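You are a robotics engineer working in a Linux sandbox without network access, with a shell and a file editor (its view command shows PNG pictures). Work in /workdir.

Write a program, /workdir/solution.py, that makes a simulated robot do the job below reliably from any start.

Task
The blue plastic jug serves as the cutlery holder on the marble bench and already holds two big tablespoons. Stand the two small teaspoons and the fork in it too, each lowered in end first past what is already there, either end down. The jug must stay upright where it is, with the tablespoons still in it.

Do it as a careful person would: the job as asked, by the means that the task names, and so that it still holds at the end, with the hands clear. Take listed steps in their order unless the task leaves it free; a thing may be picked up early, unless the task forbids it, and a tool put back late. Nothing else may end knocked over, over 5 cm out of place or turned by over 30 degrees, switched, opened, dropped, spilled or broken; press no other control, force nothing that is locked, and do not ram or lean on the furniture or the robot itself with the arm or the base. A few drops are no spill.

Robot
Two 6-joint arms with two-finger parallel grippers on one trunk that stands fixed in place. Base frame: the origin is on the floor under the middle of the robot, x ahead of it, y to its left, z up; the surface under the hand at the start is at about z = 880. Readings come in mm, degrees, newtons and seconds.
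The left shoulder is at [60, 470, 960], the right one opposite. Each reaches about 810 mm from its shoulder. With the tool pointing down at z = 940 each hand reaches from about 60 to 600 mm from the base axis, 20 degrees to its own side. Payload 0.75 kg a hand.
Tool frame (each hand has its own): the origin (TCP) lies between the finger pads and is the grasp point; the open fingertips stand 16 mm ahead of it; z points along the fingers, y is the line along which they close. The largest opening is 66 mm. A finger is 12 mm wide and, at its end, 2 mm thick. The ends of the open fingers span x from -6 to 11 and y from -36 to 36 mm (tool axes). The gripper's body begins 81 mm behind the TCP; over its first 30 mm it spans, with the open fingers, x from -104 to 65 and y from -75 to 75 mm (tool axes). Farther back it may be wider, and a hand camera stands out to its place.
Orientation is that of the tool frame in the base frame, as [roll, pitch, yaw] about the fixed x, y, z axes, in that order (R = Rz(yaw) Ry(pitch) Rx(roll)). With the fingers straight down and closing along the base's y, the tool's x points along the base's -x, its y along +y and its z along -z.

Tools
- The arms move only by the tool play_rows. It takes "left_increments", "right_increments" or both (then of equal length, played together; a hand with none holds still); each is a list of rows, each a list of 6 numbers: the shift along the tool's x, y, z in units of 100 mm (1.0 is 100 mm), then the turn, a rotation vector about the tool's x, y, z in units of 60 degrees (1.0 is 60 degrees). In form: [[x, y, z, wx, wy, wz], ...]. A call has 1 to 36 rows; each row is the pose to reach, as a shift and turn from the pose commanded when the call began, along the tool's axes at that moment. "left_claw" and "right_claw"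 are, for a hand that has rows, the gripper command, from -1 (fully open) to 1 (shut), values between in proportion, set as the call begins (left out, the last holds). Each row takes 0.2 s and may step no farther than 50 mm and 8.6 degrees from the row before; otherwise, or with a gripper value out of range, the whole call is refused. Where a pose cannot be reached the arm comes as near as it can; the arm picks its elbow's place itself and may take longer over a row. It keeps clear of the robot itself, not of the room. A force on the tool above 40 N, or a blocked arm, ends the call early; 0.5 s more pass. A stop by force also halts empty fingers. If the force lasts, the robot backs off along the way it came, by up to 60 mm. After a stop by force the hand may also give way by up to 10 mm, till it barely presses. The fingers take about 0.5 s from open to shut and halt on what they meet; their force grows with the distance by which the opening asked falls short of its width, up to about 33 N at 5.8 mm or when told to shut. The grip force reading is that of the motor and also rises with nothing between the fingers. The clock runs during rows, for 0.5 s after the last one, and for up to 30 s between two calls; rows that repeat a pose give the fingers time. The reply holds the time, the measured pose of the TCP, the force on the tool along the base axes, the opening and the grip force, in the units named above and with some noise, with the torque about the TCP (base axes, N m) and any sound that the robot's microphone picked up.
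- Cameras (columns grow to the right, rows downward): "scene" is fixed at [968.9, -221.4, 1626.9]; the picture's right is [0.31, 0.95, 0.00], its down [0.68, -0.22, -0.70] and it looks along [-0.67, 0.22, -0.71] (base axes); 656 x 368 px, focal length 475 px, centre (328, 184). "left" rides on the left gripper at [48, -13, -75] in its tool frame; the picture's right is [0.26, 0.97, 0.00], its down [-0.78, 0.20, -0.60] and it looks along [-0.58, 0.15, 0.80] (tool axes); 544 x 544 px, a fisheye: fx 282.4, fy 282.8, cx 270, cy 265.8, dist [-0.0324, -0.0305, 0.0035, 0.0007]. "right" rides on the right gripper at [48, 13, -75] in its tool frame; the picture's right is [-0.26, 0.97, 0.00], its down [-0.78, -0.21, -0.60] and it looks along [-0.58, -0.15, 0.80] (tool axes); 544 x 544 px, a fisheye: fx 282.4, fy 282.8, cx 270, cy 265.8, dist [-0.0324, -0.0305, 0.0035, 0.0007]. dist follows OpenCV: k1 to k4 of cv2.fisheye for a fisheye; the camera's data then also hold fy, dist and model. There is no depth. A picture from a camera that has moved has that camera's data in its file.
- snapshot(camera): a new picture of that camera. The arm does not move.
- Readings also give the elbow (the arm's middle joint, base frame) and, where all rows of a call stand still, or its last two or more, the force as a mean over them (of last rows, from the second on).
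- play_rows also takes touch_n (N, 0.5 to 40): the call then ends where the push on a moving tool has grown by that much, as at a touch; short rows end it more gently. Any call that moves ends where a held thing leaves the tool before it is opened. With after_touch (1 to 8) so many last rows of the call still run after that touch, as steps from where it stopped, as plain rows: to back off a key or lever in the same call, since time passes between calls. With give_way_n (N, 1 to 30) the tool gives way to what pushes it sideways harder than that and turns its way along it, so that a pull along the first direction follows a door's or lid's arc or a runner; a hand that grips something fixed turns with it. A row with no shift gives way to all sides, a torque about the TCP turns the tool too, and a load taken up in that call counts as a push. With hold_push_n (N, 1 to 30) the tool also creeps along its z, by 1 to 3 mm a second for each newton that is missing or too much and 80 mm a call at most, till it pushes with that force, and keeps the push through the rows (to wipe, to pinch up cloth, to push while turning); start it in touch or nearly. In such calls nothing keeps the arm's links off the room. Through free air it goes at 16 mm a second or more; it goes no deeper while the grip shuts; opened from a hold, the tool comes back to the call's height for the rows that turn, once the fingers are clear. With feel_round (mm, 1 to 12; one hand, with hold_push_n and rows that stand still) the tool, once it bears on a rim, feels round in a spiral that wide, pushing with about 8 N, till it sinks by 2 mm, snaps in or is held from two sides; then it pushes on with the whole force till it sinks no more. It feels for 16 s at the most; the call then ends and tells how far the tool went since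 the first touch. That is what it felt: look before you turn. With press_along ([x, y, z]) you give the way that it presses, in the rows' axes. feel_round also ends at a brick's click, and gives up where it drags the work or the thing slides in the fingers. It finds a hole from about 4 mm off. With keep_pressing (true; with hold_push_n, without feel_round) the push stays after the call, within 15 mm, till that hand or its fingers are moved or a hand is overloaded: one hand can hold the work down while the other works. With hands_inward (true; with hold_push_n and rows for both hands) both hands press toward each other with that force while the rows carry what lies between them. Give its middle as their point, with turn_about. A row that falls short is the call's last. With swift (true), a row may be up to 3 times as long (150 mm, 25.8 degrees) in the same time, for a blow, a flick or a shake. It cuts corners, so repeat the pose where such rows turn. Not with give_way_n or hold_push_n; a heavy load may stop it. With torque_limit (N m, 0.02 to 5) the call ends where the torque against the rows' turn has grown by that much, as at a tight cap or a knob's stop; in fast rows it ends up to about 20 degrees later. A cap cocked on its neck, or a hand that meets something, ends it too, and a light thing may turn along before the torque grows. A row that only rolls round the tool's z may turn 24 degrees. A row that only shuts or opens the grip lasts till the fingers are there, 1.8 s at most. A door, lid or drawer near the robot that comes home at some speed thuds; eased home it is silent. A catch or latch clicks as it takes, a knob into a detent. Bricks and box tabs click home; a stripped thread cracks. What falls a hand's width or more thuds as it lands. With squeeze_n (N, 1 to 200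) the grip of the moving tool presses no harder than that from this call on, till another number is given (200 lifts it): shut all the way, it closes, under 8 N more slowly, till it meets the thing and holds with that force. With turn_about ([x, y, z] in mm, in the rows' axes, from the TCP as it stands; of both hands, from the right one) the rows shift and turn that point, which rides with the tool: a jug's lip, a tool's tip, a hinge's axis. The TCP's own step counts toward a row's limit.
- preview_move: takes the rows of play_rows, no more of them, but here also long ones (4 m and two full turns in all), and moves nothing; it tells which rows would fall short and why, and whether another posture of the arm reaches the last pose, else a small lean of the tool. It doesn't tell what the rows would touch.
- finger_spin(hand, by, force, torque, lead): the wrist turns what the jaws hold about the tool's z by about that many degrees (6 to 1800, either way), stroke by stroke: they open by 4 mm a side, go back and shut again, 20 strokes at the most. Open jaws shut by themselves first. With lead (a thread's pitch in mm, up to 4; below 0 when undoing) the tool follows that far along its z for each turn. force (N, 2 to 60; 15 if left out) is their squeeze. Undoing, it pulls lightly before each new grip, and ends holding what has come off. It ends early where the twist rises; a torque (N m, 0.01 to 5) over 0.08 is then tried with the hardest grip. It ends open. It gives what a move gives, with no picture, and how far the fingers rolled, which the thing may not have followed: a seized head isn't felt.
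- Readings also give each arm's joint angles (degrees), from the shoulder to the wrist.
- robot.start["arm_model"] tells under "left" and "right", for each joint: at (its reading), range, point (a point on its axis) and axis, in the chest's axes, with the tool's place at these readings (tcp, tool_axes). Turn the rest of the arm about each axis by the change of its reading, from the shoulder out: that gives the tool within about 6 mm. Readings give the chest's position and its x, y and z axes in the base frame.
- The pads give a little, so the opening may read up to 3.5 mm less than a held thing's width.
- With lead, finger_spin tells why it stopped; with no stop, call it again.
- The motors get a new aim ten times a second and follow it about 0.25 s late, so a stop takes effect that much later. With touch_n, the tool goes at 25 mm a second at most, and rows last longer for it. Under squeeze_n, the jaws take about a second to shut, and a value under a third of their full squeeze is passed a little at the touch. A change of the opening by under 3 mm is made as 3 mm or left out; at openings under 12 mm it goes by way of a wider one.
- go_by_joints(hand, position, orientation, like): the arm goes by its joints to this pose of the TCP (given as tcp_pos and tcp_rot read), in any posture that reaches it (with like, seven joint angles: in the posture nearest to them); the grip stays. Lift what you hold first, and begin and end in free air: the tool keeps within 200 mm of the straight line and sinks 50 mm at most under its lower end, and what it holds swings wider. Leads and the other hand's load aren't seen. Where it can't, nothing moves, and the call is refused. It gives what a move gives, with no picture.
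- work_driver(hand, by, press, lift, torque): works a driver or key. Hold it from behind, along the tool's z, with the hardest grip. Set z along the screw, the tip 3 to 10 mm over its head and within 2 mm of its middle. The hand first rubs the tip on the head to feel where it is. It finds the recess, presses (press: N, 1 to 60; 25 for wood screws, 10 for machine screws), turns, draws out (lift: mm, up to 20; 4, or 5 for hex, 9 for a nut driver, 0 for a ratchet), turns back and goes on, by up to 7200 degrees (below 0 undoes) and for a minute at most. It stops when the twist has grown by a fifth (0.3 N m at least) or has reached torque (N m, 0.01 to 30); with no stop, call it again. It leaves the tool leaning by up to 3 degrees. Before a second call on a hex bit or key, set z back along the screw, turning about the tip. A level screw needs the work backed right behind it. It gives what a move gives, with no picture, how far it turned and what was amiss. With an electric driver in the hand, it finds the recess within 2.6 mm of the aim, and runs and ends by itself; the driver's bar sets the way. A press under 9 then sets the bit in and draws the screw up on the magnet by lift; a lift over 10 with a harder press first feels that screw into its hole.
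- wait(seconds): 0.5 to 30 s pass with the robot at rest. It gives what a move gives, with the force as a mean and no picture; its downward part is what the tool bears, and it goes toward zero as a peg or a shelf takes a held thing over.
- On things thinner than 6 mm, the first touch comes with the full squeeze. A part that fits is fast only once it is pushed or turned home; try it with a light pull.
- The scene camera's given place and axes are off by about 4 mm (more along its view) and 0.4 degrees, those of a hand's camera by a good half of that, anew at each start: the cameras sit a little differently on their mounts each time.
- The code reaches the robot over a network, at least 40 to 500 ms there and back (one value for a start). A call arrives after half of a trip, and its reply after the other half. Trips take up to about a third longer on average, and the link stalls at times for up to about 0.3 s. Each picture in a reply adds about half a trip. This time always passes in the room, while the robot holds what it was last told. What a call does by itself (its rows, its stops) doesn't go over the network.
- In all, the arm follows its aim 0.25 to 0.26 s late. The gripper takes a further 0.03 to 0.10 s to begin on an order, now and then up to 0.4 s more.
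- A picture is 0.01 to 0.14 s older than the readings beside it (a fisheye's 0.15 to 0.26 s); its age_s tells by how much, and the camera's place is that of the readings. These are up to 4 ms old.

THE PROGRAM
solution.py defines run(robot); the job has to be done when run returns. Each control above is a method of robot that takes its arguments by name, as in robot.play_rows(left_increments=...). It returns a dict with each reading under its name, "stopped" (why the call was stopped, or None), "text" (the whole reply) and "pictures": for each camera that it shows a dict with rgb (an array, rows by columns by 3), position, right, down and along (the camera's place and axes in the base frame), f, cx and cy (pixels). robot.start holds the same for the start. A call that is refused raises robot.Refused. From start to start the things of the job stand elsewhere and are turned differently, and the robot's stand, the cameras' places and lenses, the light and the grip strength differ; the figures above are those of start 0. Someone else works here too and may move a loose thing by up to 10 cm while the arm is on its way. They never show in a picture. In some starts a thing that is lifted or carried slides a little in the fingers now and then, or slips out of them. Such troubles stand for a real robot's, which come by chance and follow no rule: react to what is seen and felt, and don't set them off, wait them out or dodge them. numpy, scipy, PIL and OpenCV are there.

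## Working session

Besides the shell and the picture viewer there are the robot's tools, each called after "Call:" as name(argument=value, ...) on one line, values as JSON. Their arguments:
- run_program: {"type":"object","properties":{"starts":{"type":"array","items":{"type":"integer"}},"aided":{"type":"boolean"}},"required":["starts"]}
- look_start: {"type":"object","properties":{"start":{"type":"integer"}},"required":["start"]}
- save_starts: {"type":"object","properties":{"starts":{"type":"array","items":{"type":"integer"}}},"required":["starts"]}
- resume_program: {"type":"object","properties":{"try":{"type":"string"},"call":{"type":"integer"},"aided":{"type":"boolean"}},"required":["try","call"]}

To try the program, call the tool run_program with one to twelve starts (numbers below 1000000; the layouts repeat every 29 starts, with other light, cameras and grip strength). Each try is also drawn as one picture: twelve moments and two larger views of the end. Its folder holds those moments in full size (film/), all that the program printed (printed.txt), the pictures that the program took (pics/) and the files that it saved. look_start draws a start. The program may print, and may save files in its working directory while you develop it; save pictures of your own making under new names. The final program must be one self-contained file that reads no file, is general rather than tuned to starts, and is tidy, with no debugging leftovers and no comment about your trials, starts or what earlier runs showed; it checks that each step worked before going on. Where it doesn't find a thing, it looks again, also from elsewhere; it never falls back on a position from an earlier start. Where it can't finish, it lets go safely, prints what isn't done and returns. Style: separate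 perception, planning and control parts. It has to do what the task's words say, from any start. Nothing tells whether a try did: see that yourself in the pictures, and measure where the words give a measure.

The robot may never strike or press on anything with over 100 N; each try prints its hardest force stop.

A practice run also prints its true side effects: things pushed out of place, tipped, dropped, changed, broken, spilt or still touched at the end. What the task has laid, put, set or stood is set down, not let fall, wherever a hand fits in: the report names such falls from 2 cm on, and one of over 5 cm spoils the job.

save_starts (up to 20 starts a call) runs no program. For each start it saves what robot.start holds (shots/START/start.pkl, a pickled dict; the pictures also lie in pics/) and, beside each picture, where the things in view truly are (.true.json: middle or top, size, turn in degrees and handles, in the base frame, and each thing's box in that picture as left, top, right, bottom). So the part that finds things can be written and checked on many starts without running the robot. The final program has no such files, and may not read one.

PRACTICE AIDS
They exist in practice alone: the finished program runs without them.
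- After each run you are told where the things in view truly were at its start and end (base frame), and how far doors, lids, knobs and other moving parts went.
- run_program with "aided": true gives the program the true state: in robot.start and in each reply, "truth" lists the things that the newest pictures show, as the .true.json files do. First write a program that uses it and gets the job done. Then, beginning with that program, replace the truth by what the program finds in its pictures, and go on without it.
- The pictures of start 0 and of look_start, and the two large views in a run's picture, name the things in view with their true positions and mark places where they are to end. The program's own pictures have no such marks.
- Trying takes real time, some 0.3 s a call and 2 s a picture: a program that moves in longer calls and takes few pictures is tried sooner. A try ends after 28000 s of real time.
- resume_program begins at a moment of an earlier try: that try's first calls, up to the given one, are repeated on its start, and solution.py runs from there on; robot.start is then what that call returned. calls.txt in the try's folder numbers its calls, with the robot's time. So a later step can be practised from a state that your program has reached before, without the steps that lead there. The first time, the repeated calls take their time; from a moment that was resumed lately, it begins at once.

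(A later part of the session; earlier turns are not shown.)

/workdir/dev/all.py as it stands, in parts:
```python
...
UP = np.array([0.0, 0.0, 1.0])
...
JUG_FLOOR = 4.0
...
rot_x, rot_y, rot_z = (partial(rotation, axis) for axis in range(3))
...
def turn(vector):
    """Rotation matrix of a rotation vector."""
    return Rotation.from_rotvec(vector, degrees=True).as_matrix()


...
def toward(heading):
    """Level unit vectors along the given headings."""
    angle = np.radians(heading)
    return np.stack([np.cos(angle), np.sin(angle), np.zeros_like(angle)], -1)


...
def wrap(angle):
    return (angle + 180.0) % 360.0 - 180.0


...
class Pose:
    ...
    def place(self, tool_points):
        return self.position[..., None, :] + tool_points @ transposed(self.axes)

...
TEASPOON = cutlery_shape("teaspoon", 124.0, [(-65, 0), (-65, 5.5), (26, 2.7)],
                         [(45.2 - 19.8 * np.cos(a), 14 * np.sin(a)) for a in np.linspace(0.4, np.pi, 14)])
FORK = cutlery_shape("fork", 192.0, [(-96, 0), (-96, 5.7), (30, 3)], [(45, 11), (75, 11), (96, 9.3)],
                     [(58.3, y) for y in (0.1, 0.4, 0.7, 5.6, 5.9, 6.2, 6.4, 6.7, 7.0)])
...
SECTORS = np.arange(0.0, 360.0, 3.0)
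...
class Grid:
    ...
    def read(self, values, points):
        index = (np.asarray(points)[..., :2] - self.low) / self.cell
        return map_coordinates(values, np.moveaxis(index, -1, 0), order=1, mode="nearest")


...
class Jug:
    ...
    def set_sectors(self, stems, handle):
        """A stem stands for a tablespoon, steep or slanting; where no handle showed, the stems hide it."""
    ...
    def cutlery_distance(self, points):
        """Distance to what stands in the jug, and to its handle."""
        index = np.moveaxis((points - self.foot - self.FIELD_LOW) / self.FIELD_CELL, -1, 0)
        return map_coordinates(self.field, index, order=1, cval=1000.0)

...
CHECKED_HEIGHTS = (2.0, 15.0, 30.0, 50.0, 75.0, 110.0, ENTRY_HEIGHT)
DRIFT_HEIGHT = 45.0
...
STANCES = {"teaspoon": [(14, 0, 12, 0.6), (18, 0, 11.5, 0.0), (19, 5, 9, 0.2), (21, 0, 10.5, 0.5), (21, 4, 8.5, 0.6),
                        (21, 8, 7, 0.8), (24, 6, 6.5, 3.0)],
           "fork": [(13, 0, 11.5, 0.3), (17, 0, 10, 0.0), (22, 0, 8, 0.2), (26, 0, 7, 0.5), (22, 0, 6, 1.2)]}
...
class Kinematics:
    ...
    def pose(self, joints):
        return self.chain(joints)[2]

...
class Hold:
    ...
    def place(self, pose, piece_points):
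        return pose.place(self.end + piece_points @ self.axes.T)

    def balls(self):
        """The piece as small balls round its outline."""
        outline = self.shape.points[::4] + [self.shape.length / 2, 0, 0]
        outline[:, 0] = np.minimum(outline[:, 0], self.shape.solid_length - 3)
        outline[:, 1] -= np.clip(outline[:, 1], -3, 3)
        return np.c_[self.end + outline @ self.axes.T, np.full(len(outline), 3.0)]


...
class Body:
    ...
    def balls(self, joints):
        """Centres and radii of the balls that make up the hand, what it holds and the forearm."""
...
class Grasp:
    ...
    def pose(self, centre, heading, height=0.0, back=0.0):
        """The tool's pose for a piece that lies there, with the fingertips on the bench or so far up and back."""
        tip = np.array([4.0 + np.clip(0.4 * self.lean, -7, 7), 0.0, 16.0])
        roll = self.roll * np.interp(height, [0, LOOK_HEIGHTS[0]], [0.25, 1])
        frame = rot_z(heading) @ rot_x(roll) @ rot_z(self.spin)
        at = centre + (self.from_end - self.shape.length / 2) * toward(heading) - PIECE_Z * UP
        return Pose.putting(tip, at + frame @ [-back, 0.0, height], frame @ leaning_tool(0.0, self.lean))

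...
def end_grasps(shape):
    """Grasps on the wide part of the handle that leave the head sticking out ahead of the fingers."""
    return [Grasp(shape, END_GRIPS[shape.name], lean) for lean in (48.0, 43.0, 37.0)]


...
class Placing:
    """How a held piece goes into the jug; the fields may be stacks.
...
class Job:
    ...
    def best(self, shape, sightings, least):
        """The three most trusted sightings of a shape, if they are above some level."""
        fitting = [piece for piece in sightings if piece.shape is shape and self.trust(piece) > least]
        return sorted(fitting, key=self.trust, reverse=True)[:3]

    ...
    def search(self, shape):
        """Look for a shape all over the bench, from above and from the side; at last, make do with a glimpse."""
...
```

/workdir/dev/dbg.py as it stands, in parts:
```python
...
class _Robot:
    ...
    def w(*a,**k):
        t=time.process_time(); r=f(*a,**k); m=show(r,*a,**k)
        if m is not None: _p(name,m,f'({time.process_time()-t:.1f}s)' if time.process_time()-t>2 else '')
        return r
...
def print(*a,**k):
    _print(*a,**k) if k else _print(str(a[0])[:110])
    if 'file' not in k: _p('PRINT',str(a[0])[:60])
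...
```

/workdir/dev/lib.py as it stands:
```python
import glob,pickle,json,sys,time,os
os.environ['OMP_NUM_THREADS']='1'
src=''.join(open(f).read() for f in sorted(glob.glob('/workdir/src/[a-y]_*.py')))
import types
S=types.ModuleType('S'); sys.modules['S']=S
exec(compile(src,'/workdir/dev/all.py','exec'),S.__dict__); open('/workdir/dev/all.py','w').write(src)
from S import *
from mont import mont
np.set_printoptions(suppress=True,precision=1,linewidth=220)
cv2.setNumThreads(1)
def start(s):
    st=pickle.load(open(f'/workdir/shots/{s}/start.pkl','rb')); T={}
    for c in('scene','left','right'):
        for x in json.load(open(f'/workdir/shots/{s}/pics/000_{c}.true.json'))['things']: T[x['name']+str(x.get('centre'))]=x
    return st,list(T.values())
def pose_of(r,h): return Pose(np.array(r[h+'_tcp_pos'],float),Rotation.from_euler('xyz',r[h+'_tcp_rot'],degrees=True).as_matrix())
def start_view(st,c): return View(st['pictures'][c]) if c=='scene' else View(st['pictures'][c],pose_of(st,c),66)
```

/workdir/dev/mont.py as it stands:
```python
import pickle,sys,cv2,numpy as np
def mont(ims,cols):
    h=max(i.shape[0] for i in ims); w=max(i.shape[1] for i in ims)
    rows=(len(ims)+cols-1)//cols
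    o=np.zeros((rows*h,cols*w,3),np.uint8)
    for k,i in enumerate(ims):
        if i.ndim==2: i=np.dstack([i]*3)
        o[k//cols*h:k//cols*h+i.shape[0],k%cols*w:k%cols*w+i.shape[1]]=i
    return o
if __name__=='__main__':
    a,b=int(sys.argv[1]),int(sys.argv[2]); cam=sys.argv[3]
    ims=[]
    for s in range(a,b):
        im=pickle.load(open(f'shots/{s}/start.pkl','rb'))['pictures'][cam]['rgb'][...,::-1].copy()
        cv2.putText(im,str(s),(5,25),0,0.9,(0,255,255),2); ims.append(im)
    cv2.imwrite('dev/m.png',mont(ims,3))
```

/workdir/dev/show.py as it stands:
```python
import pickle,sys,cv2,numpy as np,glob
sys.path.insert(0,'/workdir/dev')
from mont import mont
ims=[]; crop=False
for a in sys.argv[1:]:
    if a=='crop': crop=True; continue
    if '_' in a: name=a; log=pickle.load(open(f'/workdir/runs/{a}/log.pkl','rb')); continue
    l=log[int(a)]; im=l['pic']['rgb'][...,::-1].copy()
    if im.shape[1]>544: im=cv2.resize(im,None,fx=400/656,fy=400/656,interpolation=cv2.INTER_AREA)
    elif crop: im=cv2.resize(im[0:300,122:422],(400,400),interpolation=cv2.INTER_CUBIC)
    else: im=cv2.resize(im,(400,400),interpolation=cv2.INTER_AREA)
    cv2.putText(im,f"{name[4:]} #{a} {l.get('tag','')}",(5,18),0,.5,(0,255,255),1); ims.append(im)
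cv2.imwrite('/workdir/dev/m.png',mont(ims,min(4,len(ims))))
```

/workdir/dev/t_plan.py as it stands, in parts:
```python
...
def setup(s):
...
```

Call:
run_program(starts=[131,174,175,185,197,189], aided=true)

```text
start 131: the program ran to its end; ended at 560 s after 305 calls; force stops 0; side effects: none; picture: runs/038_start131/film.png
truly, at the start (base frame, mm): teaspoon middle [407.0, 312.0, 883.0], turned 174.0 degrees; teaspoon middle [520.0, 288.0, 883.0], turned -24.0 degrees; fork middle [392.0, -231.0, 884.0], turned -47.0 degrees; measuring jug middle [427.0, 0.0, 945.0], turned -44.0 degrees; tablespoon middle [437.0, 6.0, 964.0], turned -123.0 degrees; tablespoon middle [441.0, -9.0, 971.0], turned -54.0 degrees; coffee cup middle [604.0, 180.0, 906.0], turned 90.0 degrees; tea glass middle [604.0, 0.0, 924.0], turned 90.0 degrees; arak glass middle [604.0, 80.0, 921.0], turned 90.0 degrees; clay dish middle [624.0, -138.0, 899.0], turned 90.0 degrees; dough ball middle [670.0, 325.0, 909.0], turned 90.0 degrees
truly, at the end (base frame, mm): teaspoon middle [399.0, -15.0, 945.0], turned -15.0 degrees; jug top [405.0, 18.0, 884.0], turned -40.0 degrees; teaspoon middle [424.0, 50.0, 945.0], turned 154.0 degrees; fork middle [377.0, 51.0, 978.0], turned -154.0 degrees; pomegranate half middle [623.0, -515.0, 916.0], turned 90.0 degrees; lemon half middle [623.0, -420.0, 911.0], turned 90.0 degrees; orange half middle [623.0, -325.0, 915.0], turned 90.0 degrees; dough cloth middle [419.0, 792.0, 883.0], its own corners [[328.0, 871.0, 881.0], [328.0, 864.0, 883.0], [333.0, 864.0, 884.0], [339.0, 868.0, 886.0]], 27% lying open
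truly, parts that move: dough press ram slides from 0 (shut) to 86 (open) mm: -0 at the start, -0 to -0 on the way, -0 at the end
A teaspoon stands in the jug.
A teaspoon stands in the jug.
A fork stands in the jug.
All three are in the jug.

start 174: the program ran to its end; ended at 359 s after 237 calls; force stops 0; side effects: none; picture: runs/038_start174/film.png
truly, at the start (base frame, mm): teaspoon middle [385.0, 223.0, 883.0], turned -17.0 degrees; teaspoon middle [501.0, 239.0, 883.0], turned -164.0 degrees; fork middle [479.0, -293.0, 884.0], turned -13.0 degrees; measuring jug middle [530.0, 74.0, 945.0], turned -88.0 degrees; tablespoon middle [533.0, 58.0, 971.0], turned -98.0 degrees; tablespoon middle [542.0, 72.0, 964.0], turned -167.0 degrees; coffee cup middle [680.0, 180.0, 906.0], turned 90.0 degrees; arak glass middle [680.0, 80.0, 921.0], turned 90.0 degrees; dough ball middle [670.0, 325.0, 909.0], turned 90.0 degrees; tea glass middle [680.0, 0.0, 924.0], turned 90.0 degrees
truly, at the end (base frame, mm): teaspoon middle [531.0, 114.0, 927.0], turned 45.0 degrees; teaspoon middle [524.0, 113.0, 927.0], turned 97.0 degrees; fork middle [573.0, 102.0, 980.0], turned 90.0 degrees; pomegranate half middle [623.0, -515.0, 916.0], turned 90.0 degrees; lemon half middle [623.0, -420.0, 911.0], turned 90.0 degrees; orange half middle [623.0, -325.0, 915.0], turned 90.0 degrees
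truly, parts that move: dough press ram slides from 0 (shut) to 86 (open) mm: -0 at the start, -0 to -0 on the way, -0 at the end; right bowl cupboard door turns from 0 (shut) to 100 (open) degrees: 0 at the start, 0 to 0 on the way, 0 at the end
A teaspoon stands in the jug.
A teaspoon stands in the jug.
A fork stands in the jug.
All three are in the jug.

start 175: the program ran to its end; ended at 305 s after 205 calls; force stops 0; side effects: bench spoon was pushed out of place; picture: runs/038_start175/film.png
truly, at the start (base frame, mm): teaspoon middle [385.0, 326.0, 883.0], turned -170.0 degrees; teaspoon middle [495.0, 314.0, 883.0], turned -18.0 degrees; fork middle [448.0, -110.0, 884.0], turned -108.0 degrees; tablespoon middle [474.0, 43.0, 971.0], turned -146.0 degrees; measuring jug middle [484.0, 56.0, 945.0], turned -137.0 degrees; tablespoon middle [490.0, 46.0, 964.0], turned 145.0 degrees; tea glass middle [631.0, 0.0, 924.0], turned 90.0 degrees; coffee cup middle [631.0, 180.0, 906.0], turned 90.0 degrees; arak glass middle [631.0, 80.0, 921.0], turned 90.0 degrees; dough ball middle [720.0, 325.0, 909.0], turned 90.0 degrees; dough ball middle [720.0, 400.0, 909.0], turned 90.0 degrees; clay dish middle [651.0, -138.0, 899.0], turned 90.0 degrees; dough board middle [720.0, 400.0, 886.0], turned -90.0 degrees; dough ball middle [720.0, 475.0, 909.0], turned 90.0 degrees
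truly, at the end (base frame, mm): teaspoon middle [540.0, 83.0, 946.0], turned 88.0 degrees; jug top [501.0, 77.0, 884.0], turned -137.0 degrees; teaspoon middle [522.0, 57.0, 943.0], turned 40.0 degrees; fork middle [532.0, 106.0, 978.0], turned 115.0 degrees
truly, parts that move: left bowl cupboard door turns from 0 (shut) to 100 (open) degrees: 0 at the start, 0 to 0 on the way, 0 at the end
A teaspoon stands in the jug.
A teaspoon stands in the jug.
A fork stands in the jug.
All three are in the jug.

start 185: the program ran to its end; ended at 485 s after 333 calls; force stops 0; side effects: none; picture: runs/038_start185/film.png
truly, at the start (base frame, mm): teaspoon middle [312.0, 170.0, 883.0], turned -1.0 degrees; teaspoon middle [526.0, 313.0, 883.0], turned 49.0 degrees; fork middle [524.0, -221.0, 884.0], turned -1.0 degrees; measuring jug middle [445.0, 59.0, 945.0], turned -118.0 degrees; tablespoon middle [440.0, 43.0, 971.0], turned -128.0 degrees; tablespoon middle [455.0, 50.0, 964.0], turned 163.0 degrees; coffee cup middle [610.0, 180.0, 906.0], turned 90.0 degrees; arak glass middle [610.0, 80.0, 921.0], turned 90.0 degrees; tea glass middle [610.0, 0.0, 924.0], turned 90.0 degrees; dough ball middle [670.0, 325.0, 909.0], turned 90.0 degrees; clay dish middle [630.0, -138.0, 899.0], turned 90.0 degrees; dough ball middle [670.0, 400.0, 909.0], turned 90.0 degrees; dough board middle [670.0, 400.0, 886.0], turned -90.0 degrees; dough ball middle [670.0, 475.0, 909.0], turned 90.0 degrees
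truly, at the end (base frame, mm): teaspoon middle [440.0, 87.0, 937.0], turned 135.0 degrees; teaspoon middle [456.0, 95.0, 928.0], turned 61.0 degrees; fork middle [497.0, 63.0, 980.0], turned 58.0 degrees; pomegranate half middle [623.0, -515.0, 916.0], turned 90.0 degrees; lemon half middle [623.0, -420.0, 911.0], turned 90.0 degrees; dough cloth middle [418.0, 792.0, 883.0], its own corners [[328.0, 871.0, 881.0], [328.0, 864.0, 883.0], [333.0, 865.0, 884.0], [339.0, 868.0, 886.0]], 27% lying open; orange half middle [623.0, -325.0, 915.0], turned 90.0 degrees
truly, parts that move: left bowl cupboard door turns from 0 (shut) to 100 (open) degrees: 0 at the start, 0 to 0 on the way, 0 at the end
A teaspoon stands in the jug.
A teaspoon stands in the jug.
A fork stands in the jug.
All three are in the jug.

start 197: the program ran to its end; ended at 459 s after 319 calls; force stops 0; side effects: none; picture: runs/038_start197/film.png
truly, at the start (base frame, mm): teaspoon middle [393.0, 289.0, 883.0], turned -9.0 degrees; teaspoon middle [462.0, 163.0, 883.0], turned 90.0 degrees; fork middle [543.0, -182.0, 884.0], turned 22.0 degrees; tablespoon middle [428.0, 26.0, 964.0], turned 39.0 degrees; measuring jug middle [440.0, 29.0, 945.0], turned 117.0 degrees; tablespoon middle [430.0, 42.0, 971.0], turned 108.0 degrees; coffee cup middle [690.0, 159.0, 906.0], turned 90.0 degrees; dough ball middle [720.0, 275.0, 909.0], turned 90.0 degrees; dough ball middle [720.0, 350.0, 909.0], turned 90.0 degrees; arak glass middle [690.0, 59.0, 921.0], turned 90.0 degrees; tea glass middle [690.0, -21.0, 924.0], turned 90.0 degrees
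truly, at the end (base frame, mm): teaspoon middle [484.0, -8.0, 942.0], turned 28.0 degrees; jug top [457.0, 4.0, 884.0], turned 113.0 degrees; teaspoon middle [455.0, -15.0, 938.0], turned 33.0 degrees; fork middle [503.0, 7.0, 979.0], turned 102.0 degrees
truly, parts that move: left bowl cupboard door turns from 0 (shut) to 100 (open) degrees: 0 at the start, 0 to 0 on the way, 0 at the end
A teaspoon stands in the jug.
Setback: the teaspoon cannot be taken where it lies.
A teaspoon stands in the jug.
A fork stands in the jug.
All three are in the jug.

start 189: the program ran to its end; ended at 430 s after 322 calls; force stops 0; side effects: none; picture: runs/038_start189/film.png
truly, at the start (base frame, mm): teaspoon middle [407.0, 312.0, 883.0], turned 174.0 degrees; teaspoon middle [520.0, 288.0, 883.0], turned -24.0 degrees; fork middle [392.0, -231.0, 884.0], turned -47.0 degrees; measuring jug middle [427.0, 0.0, 945.0], turned -44.0 degrees; tablespoon middle [437.0, 6.0, 964.0], turned -123.0 degrees; tablespoon middle [441.0, -9.0, 971.0], turned -54.0 degrees; coffee cup middle [604.0, 180.0, 906.0], turned 90.0 degrees; arak glass middle [604.0, 80.0, 921.0], turned 90.0 degrees; tea glass middle [604.0, 0.0, 924.0], turned 90.0 degrees; dough ball middle [670.0, 325.0, 909.0], turned 90.0 degrees; clay dish middle [624.0, -138.0, 899.0], turned 90.0 degrees; dough ball middle [670.0, 400.0, 909.0], turned 90.0 degrees; dough board middle [670.0, 400.0, 886.0], turned -90.0 degrees; dough ball middle [670.0, 475.0, 909.0], turned 90.0 degrees
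truly, at the end (base frame, mm): teaspoon middle [434.0, 40.0, 945.0], turned 104.0 degrees; jug top [408.0, 18.0, 884.0], turned -46.0 degrees; teaspoon middle [386.0, -11.0, 945.0], turned -26.0 degrees; fork middle [378.0, 50.0, 978.0], turned -153.0 degrees; pomegranate half middle [623.0, -515.0, 916.0], turned 90.0 degrees; lemon half middle [623.0, -420.0, 911.0], turned 90.0 degrees; orange half middle [623.0, -325.0, 915.0], turned 90.0 degrees; dough cloth middle [419.0, 792.0, 883.0], its own corners [[328.0, 871.0, 881.0], [328.0, 864.0, 883.0], [333.0, 864.0, 884.0], [339.0, 868.0, 886.0]], 27% lying open
truly, parts that move: left bowl cupboard door turns from 0 (shut) to 100 (open) degrees: 0 at the start, 0 to 0 on the way, 0 at the end
A teaspoon stands in the jug.
A teaspoon stands in the jug.
A fork stands in the jug.
All three are in the jug.
```

```bash
cd /workdir; python3 dev/t_tb.py 038; python3 dev/t_lean.py 038; grep -v "steps\|  rim\|find_pieces\|track" runs/038_start175/trace.txt | cut -c1-200 | sed -n 1,70p
```

```text
038 131 L15 r18 s -71 c10.7 m 1 | r21 s  99 c 5.9 m 4 | r22 s 169 c 3.4 m 3 | tot 4
038 174 L 0 r21 s 134 c14.8 m 4 | r21 s  94 c 6.2 m 3 | tot 6
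038 175 L 1 r19 s 143 c 9.9 m 0 | r18 s  83 c10.1 m16 | r17 s-167 c 7.3 m 2 | tot 15
038 185 L11 r21 s 115 c 6.7 m 3 | r18 s 175 c 9.6 m 5 | r26 s  85 c 9.1 m 0 | tot 5
038 189 L15 r19 s  79 c11.0 m 2 | r21 s -91 c 7.3 m 0 | r22 s 179 c 4.5 m 1 | tot 2
038 197 L23 r21 s-161 c15.0 m 0 | - m 0 | r24 s-161 c33.6 m 7 | r26 s-111 c 4.9 m 4 | tot 10
038_start131 t r18+0 s250 p-2 dt-1 z0 c(r33 s254) -> t(r34 s253 z945)
     t r21+8 s60 p0 dt1 z0 c(r34 s63) -> t(r34 s253 z945) t(r37 s63 z945)
     f r22+0 s130 p0 dt-0 z-1  -> t(r34 s260 z945) t(r37 s59 z945) f(r43 s130 z978)
038_start174 t r21+8 s50 p2 dt0 z1 c(r35 s44) -> t(r4 s146 z927)
     t r21+8 s10 p6 dt4 z149  -> t(r13 s63 z928) t(r5 s143 z927)
     f r26+0 s0 p0 dt-8 z21  -> 
038_start175 t r19+5 s10 p0 dt3 z7 c(r35 s12) -> t(r38 s14 z946)
     t r18+0 s310 p3 dt-8 z0 c(r29 s316) -> t(r38 s14 z946) t(r28 s316 z943)
     f r17+0 s60 p0 dt1 z0 c(r39 s64) -> t(r39 s9 z946) t(r29 s316 z943) f(r42 s43 z978)
038_start185 t r21+4 s0 p0 dt2 z3 c(r35 s0) -> t(r38 s2 z946)
     t r18+0 s60 p2 dt-1 z-2 c(r33 s59) -> t(r34 s60 z945) t(r39 s1 z946)
     f r26+0 s330 p0 dt8 z0 c(r44 s329) -> t(r18 s171 z937) t(r11 s100 z928) f(r44 s332 z980)
038_start189 t r19+5 s40 p4 dt1 z-2 c(r32 s41) -> t(r34 s40 z945)
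     t r21+8 s230 p0 dt0 z-1 c(r33 s235) -> t(r34 s40 z945) t(r36 s233 z945)
     f r22+0 s140 p10 dt1 z7 c(r37 s144) -> t(r34 s40 z945) t(r36 s233 z945) f(r44 s133 z978)
038_start197 t r21+8 s320 p3 dt-1 z-1 c(r32 s311) -> t(r35 s319 z945)
     t r24+6 s320 p6 dt3 z146 c(r18 s264) -> t(r35 s313 z944) t(r17 s267 z937)
     f r26+0 s10 p0 dt1 z8 c(r47 s1) -> t(r30 s336 z942) t(r19 s264 z938) f(r46 s4 z979)
[   20] fit_rim #1 (array([ 507. ,   76.4, 1007.1]), array([ 0.3,  5.3, -2.9]), array([ 0.3, -0.5, -0. ])) 
[   20] set_sectors stems [234, 240, 246] handle [225. 228.] 
[   20]    in jug tablespoon r41 side227 z971 [880.0, 1061.0] tilt95
[   20]    in jug tablespoon r30 side246 z964 [884.0, 1045.0] tilt117
[   38] plan_move left c9.9 from19 lean48.0 spin0.0 roll0.0  
[   69] touch_down err [-1.1  1.5 -3. ] from [-0.5 -0.3 13.3]
[   71] grip left 0.0 -> 9.9 F31.9 at [377.6 373.9 902.4] [-3.8, 1.4, 11.1] q[ -11.    8.  130.   60.   64. -128.] 
[   73]    held #7 w 9.9 model [386.5 327.6 934.8] true-model [-2.5 -0.6 -6.8] dyaw-0 dtilt-4 [924.0, 932.0] jug []
[   80] fit_rim #8 (array([496.3,  81.5, 998.9]), array([-10.1,  10.5, -11.1]), array([ 0.1, -0.5,  0. ])) 
[   83]    held #9 w 9.9 model [ 516.8   99.7 1070.7] true-model [-1.8 -7.7  0.3] dyaw-4 dtilt4 [1008.0, 1134.0] jug []
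[   83] find_pivot #10 0 
[  100] touch_down err [ 1.6 -0.1 13.8] from [ 2.7  1.  23.5]
[  102]    held #15 w 9.9 model [537.2  86.3 954.2] true-model [-1.2 -6.3 -1.2] dyaw-3 dtilt3 [891.0, 1015.0] jug [502.0, 73.0]
[  104] grip left 22.0 -> 21.7 F0.1 at [ 531.4   88.7 1003.3] [-7.0, 6.1, -0.2] q[  45.   35.   54.  -22.   67. -130.] 
[  104] placed [18.7  3.3  4. ] side 10.0 swing [-10.7 -11.9   0. ] c9.9 drift5
[  104] set_sectors stems [234, 240, 246] handle [225. 228.] 
[  104]    tabs opened #16 [('jug', [502, 73, 884]), ('tab', [490, 46, 964]), ('tab', [474, 43, 970])]
[  107]    tabs withdrawn #17 [('jug', [502, 73, 884]), ('tab', [490, 46, 964]), ('tab', [474, 43, 970])]
[  110] fit_rim #18 (array([ 500.7,   84.6, 1001.4]), array([-5.7, 13.6, -8.6]), array([ 0.2, -0.7,  0. ])) 
[  110] set_sectors stems [240, 246, 252] handle [225. 228.] 
[  110]    in jug teaspoon r38 side14 z946 [883.0, 1008.0] tilt81
[  110]    in jug tablespoon r41 side227 z970 [880.0, 1061.0] tilt94
[  110]    in jug tablespoon r30 side246 z964 [883.0, 1045.0] tilt117
[  110] new_side 18.0 
[  110] PRINT A teaspoon stands in the jug.
[  113] plan_move left c12.3 from19 lean37.0 spin0.0 roll0.0  
[  146] touch_down err [-0.2  0.8 -3.2] from [-0.1  1.1 13.5]
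[  148] grip left 0.0 -> 9.6 F31.4 at [485.9 276.  898.6] [-10.7, 6.6, 3.2] q[ 38.  36.  76. -34.  86. 122.] 
[  150]    held #22 w 9.6 model [496.5 317.7 928.9] true-model [ 0.5 -4.7  0.1] dyaw-2 dtilt0 [925.0, 933.0] jug []
[  155] fit_rim #23 (array([ 508.7,   81.5, 1004. ]), array([ 7.9, -3.2, -6. ]), array([ 0.3, -1. , -0. ])) 
[  159]    held #24 w 9.6 model [ 513.4   70.4 1086.2] true-model [-2.4 -4.4  3.8] dyaw-2 dtilt2 [1027.0, 1152.0] jug [502.0, 73.0]
[  159] find_pivot #25 3 
[  186] touch_down err [ 1.7 -0.9 -0.8] from [ 2.1 -2.2 32.9]
[  188]    held #30 w 9.6 model [527.1  50.8 938.9] true-model [-4.1  2.2  4.1] dyaw-3 dtilt-8 [884.0, 1003.0] jug [502.0, 73.0]
[  190] grip left 22.0 -> 21.4 F0.1 at [525.6  56.  983.6] [-15.4, 13.6, -4.4] q[ 39.  32.  66.  11.  47. 164.] 
[  190] placed [ 11.6 -13.8   4. ] side 310.0 swing [-10.5 -12.    0. ] c10.1 drift0
[  190] set_sectors stems [240, 246, 252] handle [225. 228.] 
[  190]    tabs opened #31 [('jug', [502, 73, 884]), ('tab', [482, 59, 963]), ('tab', [470, 49, 971])]
[  193]    tabs withdrawn #32 [('jug', [502, 73, 884]), ('tab', [482, 59, 963]), ('tab', [470, 49, 971])]
[  197] fit_rim #33 (array([ 506. ,   81. , 1005.6]), array([ 5.2, -3.6, -4.4]), array([ 0. , -0.5,  0. ])) 
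[  197] set_sectors stems [219, 225, 231] handle [225. 228.] 
[  197]    in jug teaspoon r38 side14 z946 [883.0, 1008.0] tilt81
[  197]    in jug teaspoon r28 side316 z943 [883.0, 1003.0] tilt70
[  197]    in jug tablespoon r40 side217 z971 [880.0, 1061.0] tilt89
[  197]    in jug tablespoon r24 side215 z963 [877.0, 1050.0] tilt102
[  197] new_side 313.5 
[  197] PRINT A teaspoon stands in the jug.
[  207] plan_move left c7.4 from68 lean48.0 spin0.0 roll0.0  
[  240] touch_down err [ 1.4 -0.1  0. ] from [-0.1  1.  11.4]
[  243] grip left 0.0 -> 7.4 F31.7 at [426.  -97.5 896.8] [-4.3, 5.8, 5.3] q[ 67.  54.  48. -44.  53.  72.] 
[  245]    held #37 w 7.4 model [ 456.7 -102.7  904.3] true-model [-10.7  -7.3   3.7] dyaw-3 dtilt-1 [901.0, 915.0] jug [502.0, 73.0]
[  254] fit_rim #38 (array([498. ,  84.2, 998.3]), array([ -7.9,   3.3, -11.7]), array([ 0.4, -0.8,  0. ])) 
[  258]    held #39 w 7.4 model [ 496.6  133.6 1116.3] true-model [-4.6 -6.6  7.7] dyaw-4 dtilt3 [1029.0, 1218.0] jug [502.0, 73.0]
[  258] find_pivot #40 0 
[  286] touch_down err [ 1.3  1.6 -1.5] from [ 0.5  0.1 26.9]
[  288]    held #45 w 7.4 model [522.8 113.7 972.6] true-model [-3.8 -5.7  7.4] dyaw-4 dtilt1 [884.0, 1076.0] jug [502.0, 73.0]
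[  290] grip left 22.0 -> 22.3 F0.3 at [ 511.8  115.  1007.7] [16.2, -19.2, 2.7] q[  48.   30.   63.  -30.   68. -103.] 
[  290] placed [ 8.5 14.7  4. ] side 60.0 swing [-10.5 -12.1   0. ] c7.3 drift0
[  290] set_sectors stems [219, 225, 231] handle [225. 228.] 
[  290]    tabs opened #46 [('jug', [501, 77, 884]), ('tab', [480, 62, 963]), ('tab', [469, 52, 970])]
[  293]    tabs withdrawn #47 [('jug', [501, 77, 884]), ('tab', [480, 62, 963]), ('tab', [469, 52, 970])]
[  296] fit_rim #48 (array([ 498.4,   86.8, 1000.7]), array([-7.5,  5.8, -9.3]), array([ 0.2, -0.5,  0. ])) 
[  296] set_sectors stems [225, 231] handle [225. 228.] 
[  296]    in jug teaspoon r39 side9 z946 [884.0, 1007.0] tilt80
[  296]    in jug teaspoon r29 side316 z943 [883.0, 1003.0] tilt70
[  296]    in jug fork r42 side43 z978 [883.0, 1072.0] tilt77
[  296]    in jug tablespoon r41 side218 z970 [880.0, 1061.0] tilt89
[  296]    in jug tablespoon r26 side216 z963 [877.0, 1049.0] tilt107
[  296] new_side 48.0 
[  296] PRINT A fork stands in the jug.
```

```bash
cd /workdir; cat dev/t_tb.py; cat > dev/t_tb2.py <<'E'
import sys,re,glob,math
rows=[]
for d in sorted(glob.glob('/workdir/runs/0[1-9]*')):
    try: L=open(d+'/trace.txt').read().replace('[ ','[').split('\n')
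    except: continue
    blocks=[]; cur=[]; placed=None; mv=''
    for l in L:
        if 'plan_move' in l: mv=l
        m=re.search(r'in jug tablespoon r(\d+) side(\d+) z(\d+)',l)
        if m: cur.append(tuple(map(int,m.groups())))
        elif cur and 'in jug' not in l:
            blocks.append((placed,cur)); cur=[]; placed=None
        if 'placed' in l and placed is None and not ('new_side' in prev):
            f=[float(x) for x in re.search(r'placed \[([^\]]*)\]',l)[1].split()]; dr=re.search(r'drift(\d+)',l)
            placed=('t' if 'from19' in mv or 'from2' in mv or 'from1' in mv else 'f',math.hypot(*f[:2]),int(dr[1]) if dr else -1,math.degrees(math.atan2(f[1],f[0])))
        prev=l
    for (p0,a),(p,b) in zip(blocks,blocks[1:]):
        if p is None or len(a)!=2 or len(b)!=2: continue
        a.sort(key=lambda t:t[2]); b.sort(key=lambda t:t[2])
        xy=lambda t:complex(t[0]*math.cos(math.radians(t[1])),t[0]*math.sin(math.radians(t[1])))
        mv_=max(abs(xy(s)-xy(t)) for s,t in zip(a,b)); w=lambda x:(x+180)%360-180
        if abs(a[0][0]-30)>3 or abs(w(a[0][1]-a[1][1])-19)>6: continue
        rows.append((p[0],w(p[3]-a[0][1]),p[1],p[2],mv_,w(b[0][1]-a[0][1]),d[14:]))
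for k in 'tf':
    R=sorted((r for r in rows if r[0]==k),key=lambda r:r[1]%360)
    print(k,len(R)); print(' '.join(f"{r[1]:.0f}/r{r[2]:.0f}{'+%d'%r[3] if r[3]>=0 else ''}:{r[4]:.0f}" + (f"({r[5]})" if r[4]>6 else '') for r in R))
E
python3 dev/t_tb2.py
```

```text
import sys,re,glob,math
for d in sorted(sum((glob.glob(f'/workdir/runs/{a}_*') for a in sys.argv[1:]),[])):
    try: L=open(d+'/trace.txt').read().replace('[ ','[').split('\n')
    except: continue
    blocks=[]; prev=False; pl=[]; last=None
    for l in L:
        m=re.search(r'in jug (\w+) r(\d+) side(\d+) z(\d+) \[(\d+)\.0, (\d+)',l)
        if m:
            if not prev: blocks.append([]); pl.append(last); last=None
            blocks[-1].append((m[1],*map(int,m.groups()[1:])))
        prev=bool(m)
        if 'placed' in l and not prev and last is None:
            f=[float(x) for x in re.search(r'placed \[([^\]]*)\]',l)[1].split()]
            last=(math.hypot(*f[:2]),float(re.search(r'side (\S+)',l)[1]),float(re.search(r' c(\S+)',l)[1]))
        if 'plan_move' in l: last=None
    if not blocks: continue
    xy=lambda b:(b[1]*math.cos(math.radians(b[2])),b[1]*math.sin(math.radians(b[2])))
    T=lambda B:[b for b in B if b[0]=='tablespoon']
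    def mv(A,B):
        A,B=T(A),T(B)
        if len(A)<2 or len(B)<2: return [-1]
        return min(([round(math.dist(xy(a),xy(b))) for a,b in zip(A,P)] for P in (B,B[::-1])),key=sum)
    s0=[b[2] for b in T(blocks[0]) if b[3]>968]
    if not s0: continue
    out=[]
    for A,B,p in zip(blocks,blocks[1:],pl[1:]):
        out.append((f'r{p[0]:.0f} s{(p[1]-s0[0]+180)%360-180:4.0f} c{p[2]:4.1f}' if p else '-')+f' m{max(mv(A,B)):2d}')
    n=int(d.split('start')[1]); print(d[14:17],f'{n:3d} L{n%29:2d}',' | '.join(out),'| tot',max(mv(blocks[0],blocks[-1])))
t 155
31/r18:1 34/r13:33(-39) 36/r18:24(-49) 44/r15:3 48/r17:11(-22) 51/r17:5 53/r18:13(-25) 54/r20:9(-10) 56/r17:3 58/r19+5:1 60/r26:3 60/r26:1 61/r19+5:2 62/r21+8:4 64/r17:5 64/r18+0:16(-31) 66/r21:3 72/r24:1 74/r27:2 75/r26:3 76/r27:2 78/r27:6(-4) 78/r27:2 78/r27:3 80/r27:3 80/r24:4 80/r27:5 80/r21+8:0 80/r21+8:4 81/r21+8:4 82/r27:10(-20) 83/r22:6(-11) 83/r27:2 84/r27:2 84/r27:2 84/r27:1 84/r27:2 84/r24:3 84/r24:5 84/r21+8:6(-8) 84/r21+4:4 86/r21:7(7) 88/r21+4:2 90/r21+8:3 91/r21:6 92/r27:1 92/r27:2 94/r21+4:3 100/r26:2 101/r26:2 104/r21+4:4 104/r21+8:2 104/r27:4 106/r22:2 109/r24:8(2) 110/r22:1 113/r21+4:5 114/r21+8:4 120/r22:4 124/r19+5:0 128/r21:0 130/r17:1 132/r21:2 133/r26:1 134/r20:1 135/r24:0 135/r21:1 136/r24:0 136/r21:4 140/r17:20(-24) 140/r18:1 140/r24:0 142/r20:0 143/r21:1 144/r18:0 145/r27:3 148/r17:0 148/r21:0 148/r21:1 150/r21:0 150/r18+0:2 150/r24:0 150/r21+4:0 152/r27:0 153/r21:1 154/r21:0 154/r21:2 158/r18+0:5 164/r22:2 164/r18:3 166/r16:0 169/r22:0 170/r21+8:0 173/r18:0 176/r22:0 176/r21:1 177/r17:3 178/r21:0 180/r21:0 180/r21:2 180/r21:4 -180/r21:1 -180/r21:4 -180/r21+8:0 -180/r21+8:0 -180/r24+6:7(-13) -178/r21:8(-2) -177/r21:1 -176/r21:0 -176/r21:2 -170/r18:0 -168/r18:0 -166/r24:0 -160/r21:1 -158/r21:0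 -154/r24:0 -148/r20:0 -147/r20:2 -146/r17:1 -144/r17:1 -144/r24:0 -132/r22:4 -123/r26:0 -121/r27:5 -117/r24:0 -114/r27:0 -112/r27:2 -110/r27:0 -110/r27:0 -110/r27:0 -109/r27:0 -109/r27:1 -107/r24:1 -107/r13:5 -107/r24:1 -107/r27:1 -106/r27:2 -105/r21+8:0 -104/r27:0 -104/r22:11(13) -103/r27:0 -103/r27:4 -102/r27:0 -102/r27:0 -100/r27:0 -98/r24:0 -96/r24:0 -96/r31:5 -95/r24:0 -95/r27:0 -94/r31:2 -92/r27:1 -89/r18+0:1 -88/r22:0 -75/r17:0
f 36
62/r31:0 68/r26+0:3 70/r22:41(-93) 72/r31:0 72/r26+0:0 74/r26:1 80/r26:5 83/r27:2 84/r27:8(-6) 84/r26:6(-12) 85/r26:6 101/r26+0:1 107/r31:0 116/r22:1 130/r22+0:2 131/r22:6 141/r17:3 155/r26:4 157/r22+0:3 165/r22+0:1 170/r22+0:0 -174/r17:0 -170/r22+0:5 -168/r22:0 -159/r22:2 -147/r22:1 -142/r22:4 -138/r22:7(8) -138/r22+0:0 -137/r22:2 -130/r26+0:6 -127/r26:0 -118/r22:4 -117/r26+0:4 -104/r26:1 -102/r26:0
```

```bash
cd /workdir/dev; cat > t_gap.py <<'E'
from t_plan import *
room,B,y=setup(1); jug=room.jug
d=wrap(SECTORS-246); jug.set_sectors((d>=-12)&(d<=3),abs(wrap(SECTORS-227))<3)
for shape in (TEASPOON,FORK):
  hold=end_grasps(shape)[0].hold(); piece=hold.balls()
  for radius,drift,lean,c in STANCES[shape.name]:
    out=[]
    for rel in (-110,-90,-75,-60,45,55,64,75,85,100,130,180):
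        side=246.+rel; best=[]
        for spin in (-25,0,25):
            axes=turn(toward(side+90)*lean)@rot_z(side+spin+180)@rot_y(90)@hold.axes.T
            p=Placing(toward(side)*radius+JUG_FLOOR*UP,toward(side)*drift/DRIFT_HEIGHT,axes,np.zeros(3),side,0)
            best.append(min((jug.cutlery_distance(p.pose(hold,jug.foot,a).place(piece[:,:3]))-3).min() for a in CHECKED_HEIGHTS[:-1]))
        out.append(f'{rel}:'+'/'.join(f'{b:.0f}' for b in best))
    print(shape.name[0],radius,drift,' '.join(out))
E
python3 t_gap.py
```

```text
t 14 0 -110:-5/-5/-5 -90:-5/-5/-5 -75:-5/-5/-5 -60:-5/-5/-5 45:-5/-5/-5 55:-5/-5/-5 64:-5/-5/-5 75:-5/-5/-5 85:-5/-5/-5 100:-5/-5/-5 130:-5/-4/-4 180:-3/-1/-4
t 18 0 -110:-3/-3/-5 -90:-4/-5/-5 -75:-5/-5/-5 -60:-5/-5/-5 45:-5/-5/-5 55:-5/-5/-5 64:-5/-5/-5 75:-5/-5/-5 85:-5/-5/-4 100:-5/-4/-3 130:-3/-1/-1 180:0/2/-0
t 19 5 -110:-1/-1/-4 -90:-3/-3/-5 -75:-4/-5/-5 -60:-5/-5/-5 45:-5/-5/-5 55:-5/-5/-5 64:-5/-5/-5 75:-5/-4/-4 85:-5/-3/-3 100:-5/-1/-1 130:-2/1/0 180:1/3/1
t 21 0 -110:-1/-1/-4 -90:-3/-5/-5 -75:-5/-5/-5 -60:-5/-5/-5 45:-5/-5/-5 55:-5/-5/-5 64:-5/-5/-5 75:-5/-5/-3 85:-5/-3/-2 100:-3/-1/-1 130:-1/1/2 180:3/5/3
t 21 4 -110:-0/-0/-3 -90:-2/-2/-5 -75:-3/-5/-5 -60:-5/-5/-5 45:-5/-5/-5 55:-5/-5/-5 64:-5/-5/-4 75:-5/-3/-3 85:-5/-1/-2 100:-3/-0/-0 130:-1/2/2 180:3/5/3
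t 21 8 -110:-0/1/-2 -90:-1/-1/-4 -75:-2/-5/-5 -60:-5/-5/-5 45:-5/-5/-5 55:-5/-5/-5 64:-5/-5/-2 75:-5/-3/-2 85:-5/-1/-1 100:-3/1/0 130:-1/2/2 180:3/5/3
t 24 6 -110:2/3/-1 -90:1/1/-2 -75:-0/-3/-5 -60:-5/-5/-5 45:-5/-5/-5 55:-5/-5/-4 64:-5/-4/-1 75:-4/-0/-0 85:-2/2/1 100:-1/3/2 130:1/5/4 180:6/8/5
f 13 0 -110:-5/-5/-5 -90:-5/-5/-5 -75:-5/-5/-5 -60:-5/-5/-5 45:-5/-5/-5 55:-5/-5/-5 64:-5/-5/-5 75:-5/-5/-5 85:-5/-5/-5 100:-5/-5/-5 130:-5/-5/-3 180:-3/-1/-3
f 17 0 -110:-4/-5/-5 -90:-5/-5/-5 -75:-5/-5/-5 -60:-5/-5/-5 45:-5/-5/-5 55:-5/-5/-5 64:-5/-5/-5 75:-5/-5/-5 85:-5/-5/-4 100:-5/-5/-3 130:-3/-3/-0 180:1/3/0
f 22 0 -110:0/-1/-4 -90:-3/-2/-5 -75:-4/-5/-5 -60:-5/-5/-5 45:-5/-5/-5 55:-5/-5/-5 64:-5/-5/-3 75:-5/-4/-4 85:-5/-2/-3 100:-3/-1/0 130:-1/1/3 180:5/7/4
f 26 0 -110:3/3/-0 -90:0/1/-1 -75:-0/-2/-4 -60:-5/-5/-5 45:-5/-5/-5 55:-5/-5/-3 64:-4/-2/-1 75:-2/-0/-0 85:-1/1/1 100:-0/2/2 130:3/5/6 180:8/11/8
f 22 0 -110:-0/-1/-4 -90:-3/-3/-5 -75:-4/-5/-5 -60:-5/-5/-5 45:-5/-5/-5 55:-5/-5/-5 64:-5/-5/-3 75:-5/-4/-4 85:-5/-2/-3 100:-3/-1/0 130:-1/1/3 180:5/7/4
```

```bash
cd /workdir; grep -v "steps\|  rim\|track\|touch_down\|grip" runs/038_start197/trace.txt | cut -c1-170 | sed -n 1,60p; python3 dev/show.py 038_start197 0 1 2
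```

```text
[   11] find_pieces #0 t(401,288,84)0.71 f(552,-187,111)0.70 t(465,158,-180)0.63 f(324,-312,-87)0.40 (5.1s)
[   21] fit_rim #1 (array([ 453.8,    0.7, 1007.2]), array([-4.6, -0.6, -2.8]), array([0.4, 0.2, 0. ])) 
[   21] set_sectors stems [120, 126, 132, 138, 144] handle [117. 120.] 
[   21]    in jug tablespoon r41 side121 z971 [880.0, 1061.0] tilt95
[   21]    in jug tablespoon r30 side140 z964 [884.0, 1045.0] tilt117
[   24] find_pieces #2 t(396,291,84)0.84 t(380,296,63)0.23 f(354,272,-87)0.20 t(418,185,3)0.18 (2.8s)
[   24] plan_move left c23.2 from49 lean0 spin0 roll0 t(440,400,75)0.00 
[   51]    held #5 w 7.8 model [394.3 286.  929.2] true-model [ 0.7  4.  -0.2] dyaw-2 dtilt0 [925.0, 934.0] jug []
[   76] find_pieces #6 t(446,404,75)0.82 f(432,595,24)0.24 f(356,395,90)0.19 t(444,473,-123)0.17 (2.5s)
[   76] plan_move left c19.8 from19 lean48.0 spin0.0 roll0.0  
[  105]    held #9 w 9.9 model [440.1 395.2 925.5] true-model [-0.1  5.8 -0.5] dyaw1 dtilt-1 [921.0, 930.0] jug []
[  110] fit_rim #10 (array([ 454.2,    2.3, 1005. ]), array([ 0.4,  1.6, -5. ]), array([0.2, 0.3, 0. ])) 
[  116]    held #11 w 9.7 model [ 457.3  -13.7 1085.3] true-model [ 1.7  1.7 -2.3] dyaw-2 dtilt2 [1021.0, 1146.0] jug [451.0, 7.0]
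[  116] find_pivot #12 3 
[  125]    held #17 w 9.7 model [475.6 -21.9 960. ] true-model [-0.6  4.9 -2. ] dyaw-2 dtilt-1 [896.0, 1021.0] jug [451.0, 7.0]
[  138]    held #18 w 9.7 model [472.5 -21.4 946.4] true-model [-0.5  4.4 -1.4] dyaw-2 dtilt-1 [883.0, 1008.0] jug [451.0, 7.0]
[  140] placed [ 16.1 -13.5   4. ] side 320.0 swing [-12.3 -10.3   0. ] c15.0 drift8
[  140] set_sectors stems [120, 126, 132, 138, 144] handle [117. 120.] 
[  140]    tabs opened #19 [('jug', [451, 7, 884]), ('tab', [428, 26, 964]), ('tab', [430, 42, 971])]
[  143]    tabs withdrawn #20 [('jug', [451, 7, 884]), ('tab', [428, 26, 964]), ('tab', [430, 42, 971])]
[  146] fit_rim #21 (array([ 454.2,    1.7, 1006. ]), array([ 0.4,  1. , -4. ]), array([0.3, 0.2, 0. ])) 
[  146] set_sectors stems [84, 90, 123, 129, 135, 141] handle [117. 120.] 
[  146]    in jug teaspoon r35 side319 z945 [882.0, 1008.0] tilt80
[  146]    in jug tablespoon r41 side121 z971 [880.0, 1061.0] tilt95
[  146]    in jug tablespoon r30 side140 z964 [884.0, 1045.0] tilt117
[  146] new_side 325.5 
[  146] PRINT A teaspoon stands in the jug.
[  148] find_pieces #22 t(463,158,-177)0.57 t(396,100,132)0.28 f(361,75,90)0.26 f(391,139,117)0.23 (2.6s)
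[  148] PRINT Setback: the teaspoon cannot be taken where it lies.
[  157] find_pieces #23 f(552,-187,111)0.71 t(465,158,-180)0.62 t(601,-147,27)0.37 f(436,432,39)0.33 (5.1s)
[  167] fit_rim #24 (array([ 451.9,    9.4, 1005.2]), array([-5.9,  8.2, -4.8]), array([ 0.5,  0.6, -0. ])) 
[  167] set_sectors stems [120, 126, 132, 138, 144] handle [117. 120.] 
[  167]    in jug teaspoon r35 side319 z945 [882.0, 1008.0] tilt80
[  167]    in jug tablespoon r30 side140 z964 [884.0, 1045.0] tilt117
[  167]    in jug tablespoon r41 side121 z971 [880.0, 1061.0] tilt95
[  175] find_pieces #25 t(461,159,-177)0.86 f(415,42,-93)0.22 f(351,212,-87)0.22 f(405,260,51)0.17 (2.8s)
[  175] plan_move left c26.8 from49 lean0 spin180 roll0 t(470,190,-90)0.00 
[  201]    held #28 w 7.8 model [458.  161.5 923.1] true-model [2.  2.5 0.9] dyaw-2 dtilt-1 [920.0, 927.0] jug [451.0, 7.0]
[  227] find_pieces #29 t(474,194,-90)0.88 t(412,110,111)0.25 f(377,151,-3)0.22 f(433,169,-30)0.20 (2.5s)
[  227] plan_move left c22.8 from19 lean48.0 spin0.0 roll0.0  
[  262]    held #32 w 9.7 model [466.7 205.7 920.2] true-model [ 0.3 -1.7  2.8] dyaw-1 dtilt-0 [918.0, 928.0] jug [451.0, 7.0]
[  271] fit_rim #33 (array([ 455. ,    2.8, 1005.3]), array([ 3.1, -6.7, -4.7]), array([ 0.2,  0.3, -0. ])) 
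[  276]    held #34 w 9.4 model [ 448.1  -12.6 1091.6] true-model [0.9 1.6 2.4] dyaw-2 dtilt3 [1030.0, 1157.0] jug [451.0, 7.0]
[  276] find_pivot #35 6 
[  295] placed [ 18.4 -15.4   4. ] side 320.0 swing [-12.2 -10.4   0. ] c33.6 drift6
[  295] set_sectors stems [120, 126, 132, 138, 144] handle [117. 120.] 
[  295]    tabs opened #40 [('jug', [453, 6, 886]), ('tab', [437, 27, 966]), ('tab', [441, 42, 973])]
[  297]    tabs withdrawn #41 [('jug', [453, 5, 884]), ('tab', [435, 29, 963]), ('tab', [437, 43, 970])]
[  302] fit_rim #42 (array([ 456.4,   -0.1, 1005.5]), array([ 4.5, -9.5, -4.5]), array([0.3, 0.2, 0. ])) 
[  302] set_sectors stems [84, 108, 114, 120, 126] handle [117. 120.] 
[  302]    in jug teaspoon r35 side313 z944 [882.0, 1007.0] tilt77
[  302]    in jug teaspoon r17 side267 z937 [878.0, 996.0] tilt93
[  302]    in jug tablespoon r41 side113 z970 [880.0, 1061.0] tilt90
[  302]    in jug tablespoon r30 side127 z963 [882.0, 1045.0] tilt117
[  302] new_side 238.5 
[  302] placed [ 18.4 -15.4   4. ] side 238.5 swing [-12.2 -10.4   0. ] c33.6 drift6
[  302] set_sectors stems [84, 108, 114, 120, 126] handle [117. 120.] 
[  302] PRINT A teaspoon stands in the jug.
[  311] find_pieces #43 f(543,-186,114)0.87 t(593,-146,30)0.28 t(564,-181,18)0.26 t(639,-103,-123)0.22 (2.6s)
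[  311] plan_move right c9.7 from96 lean0 spin180 roll-16 f(530,-200,90)0.00 
```

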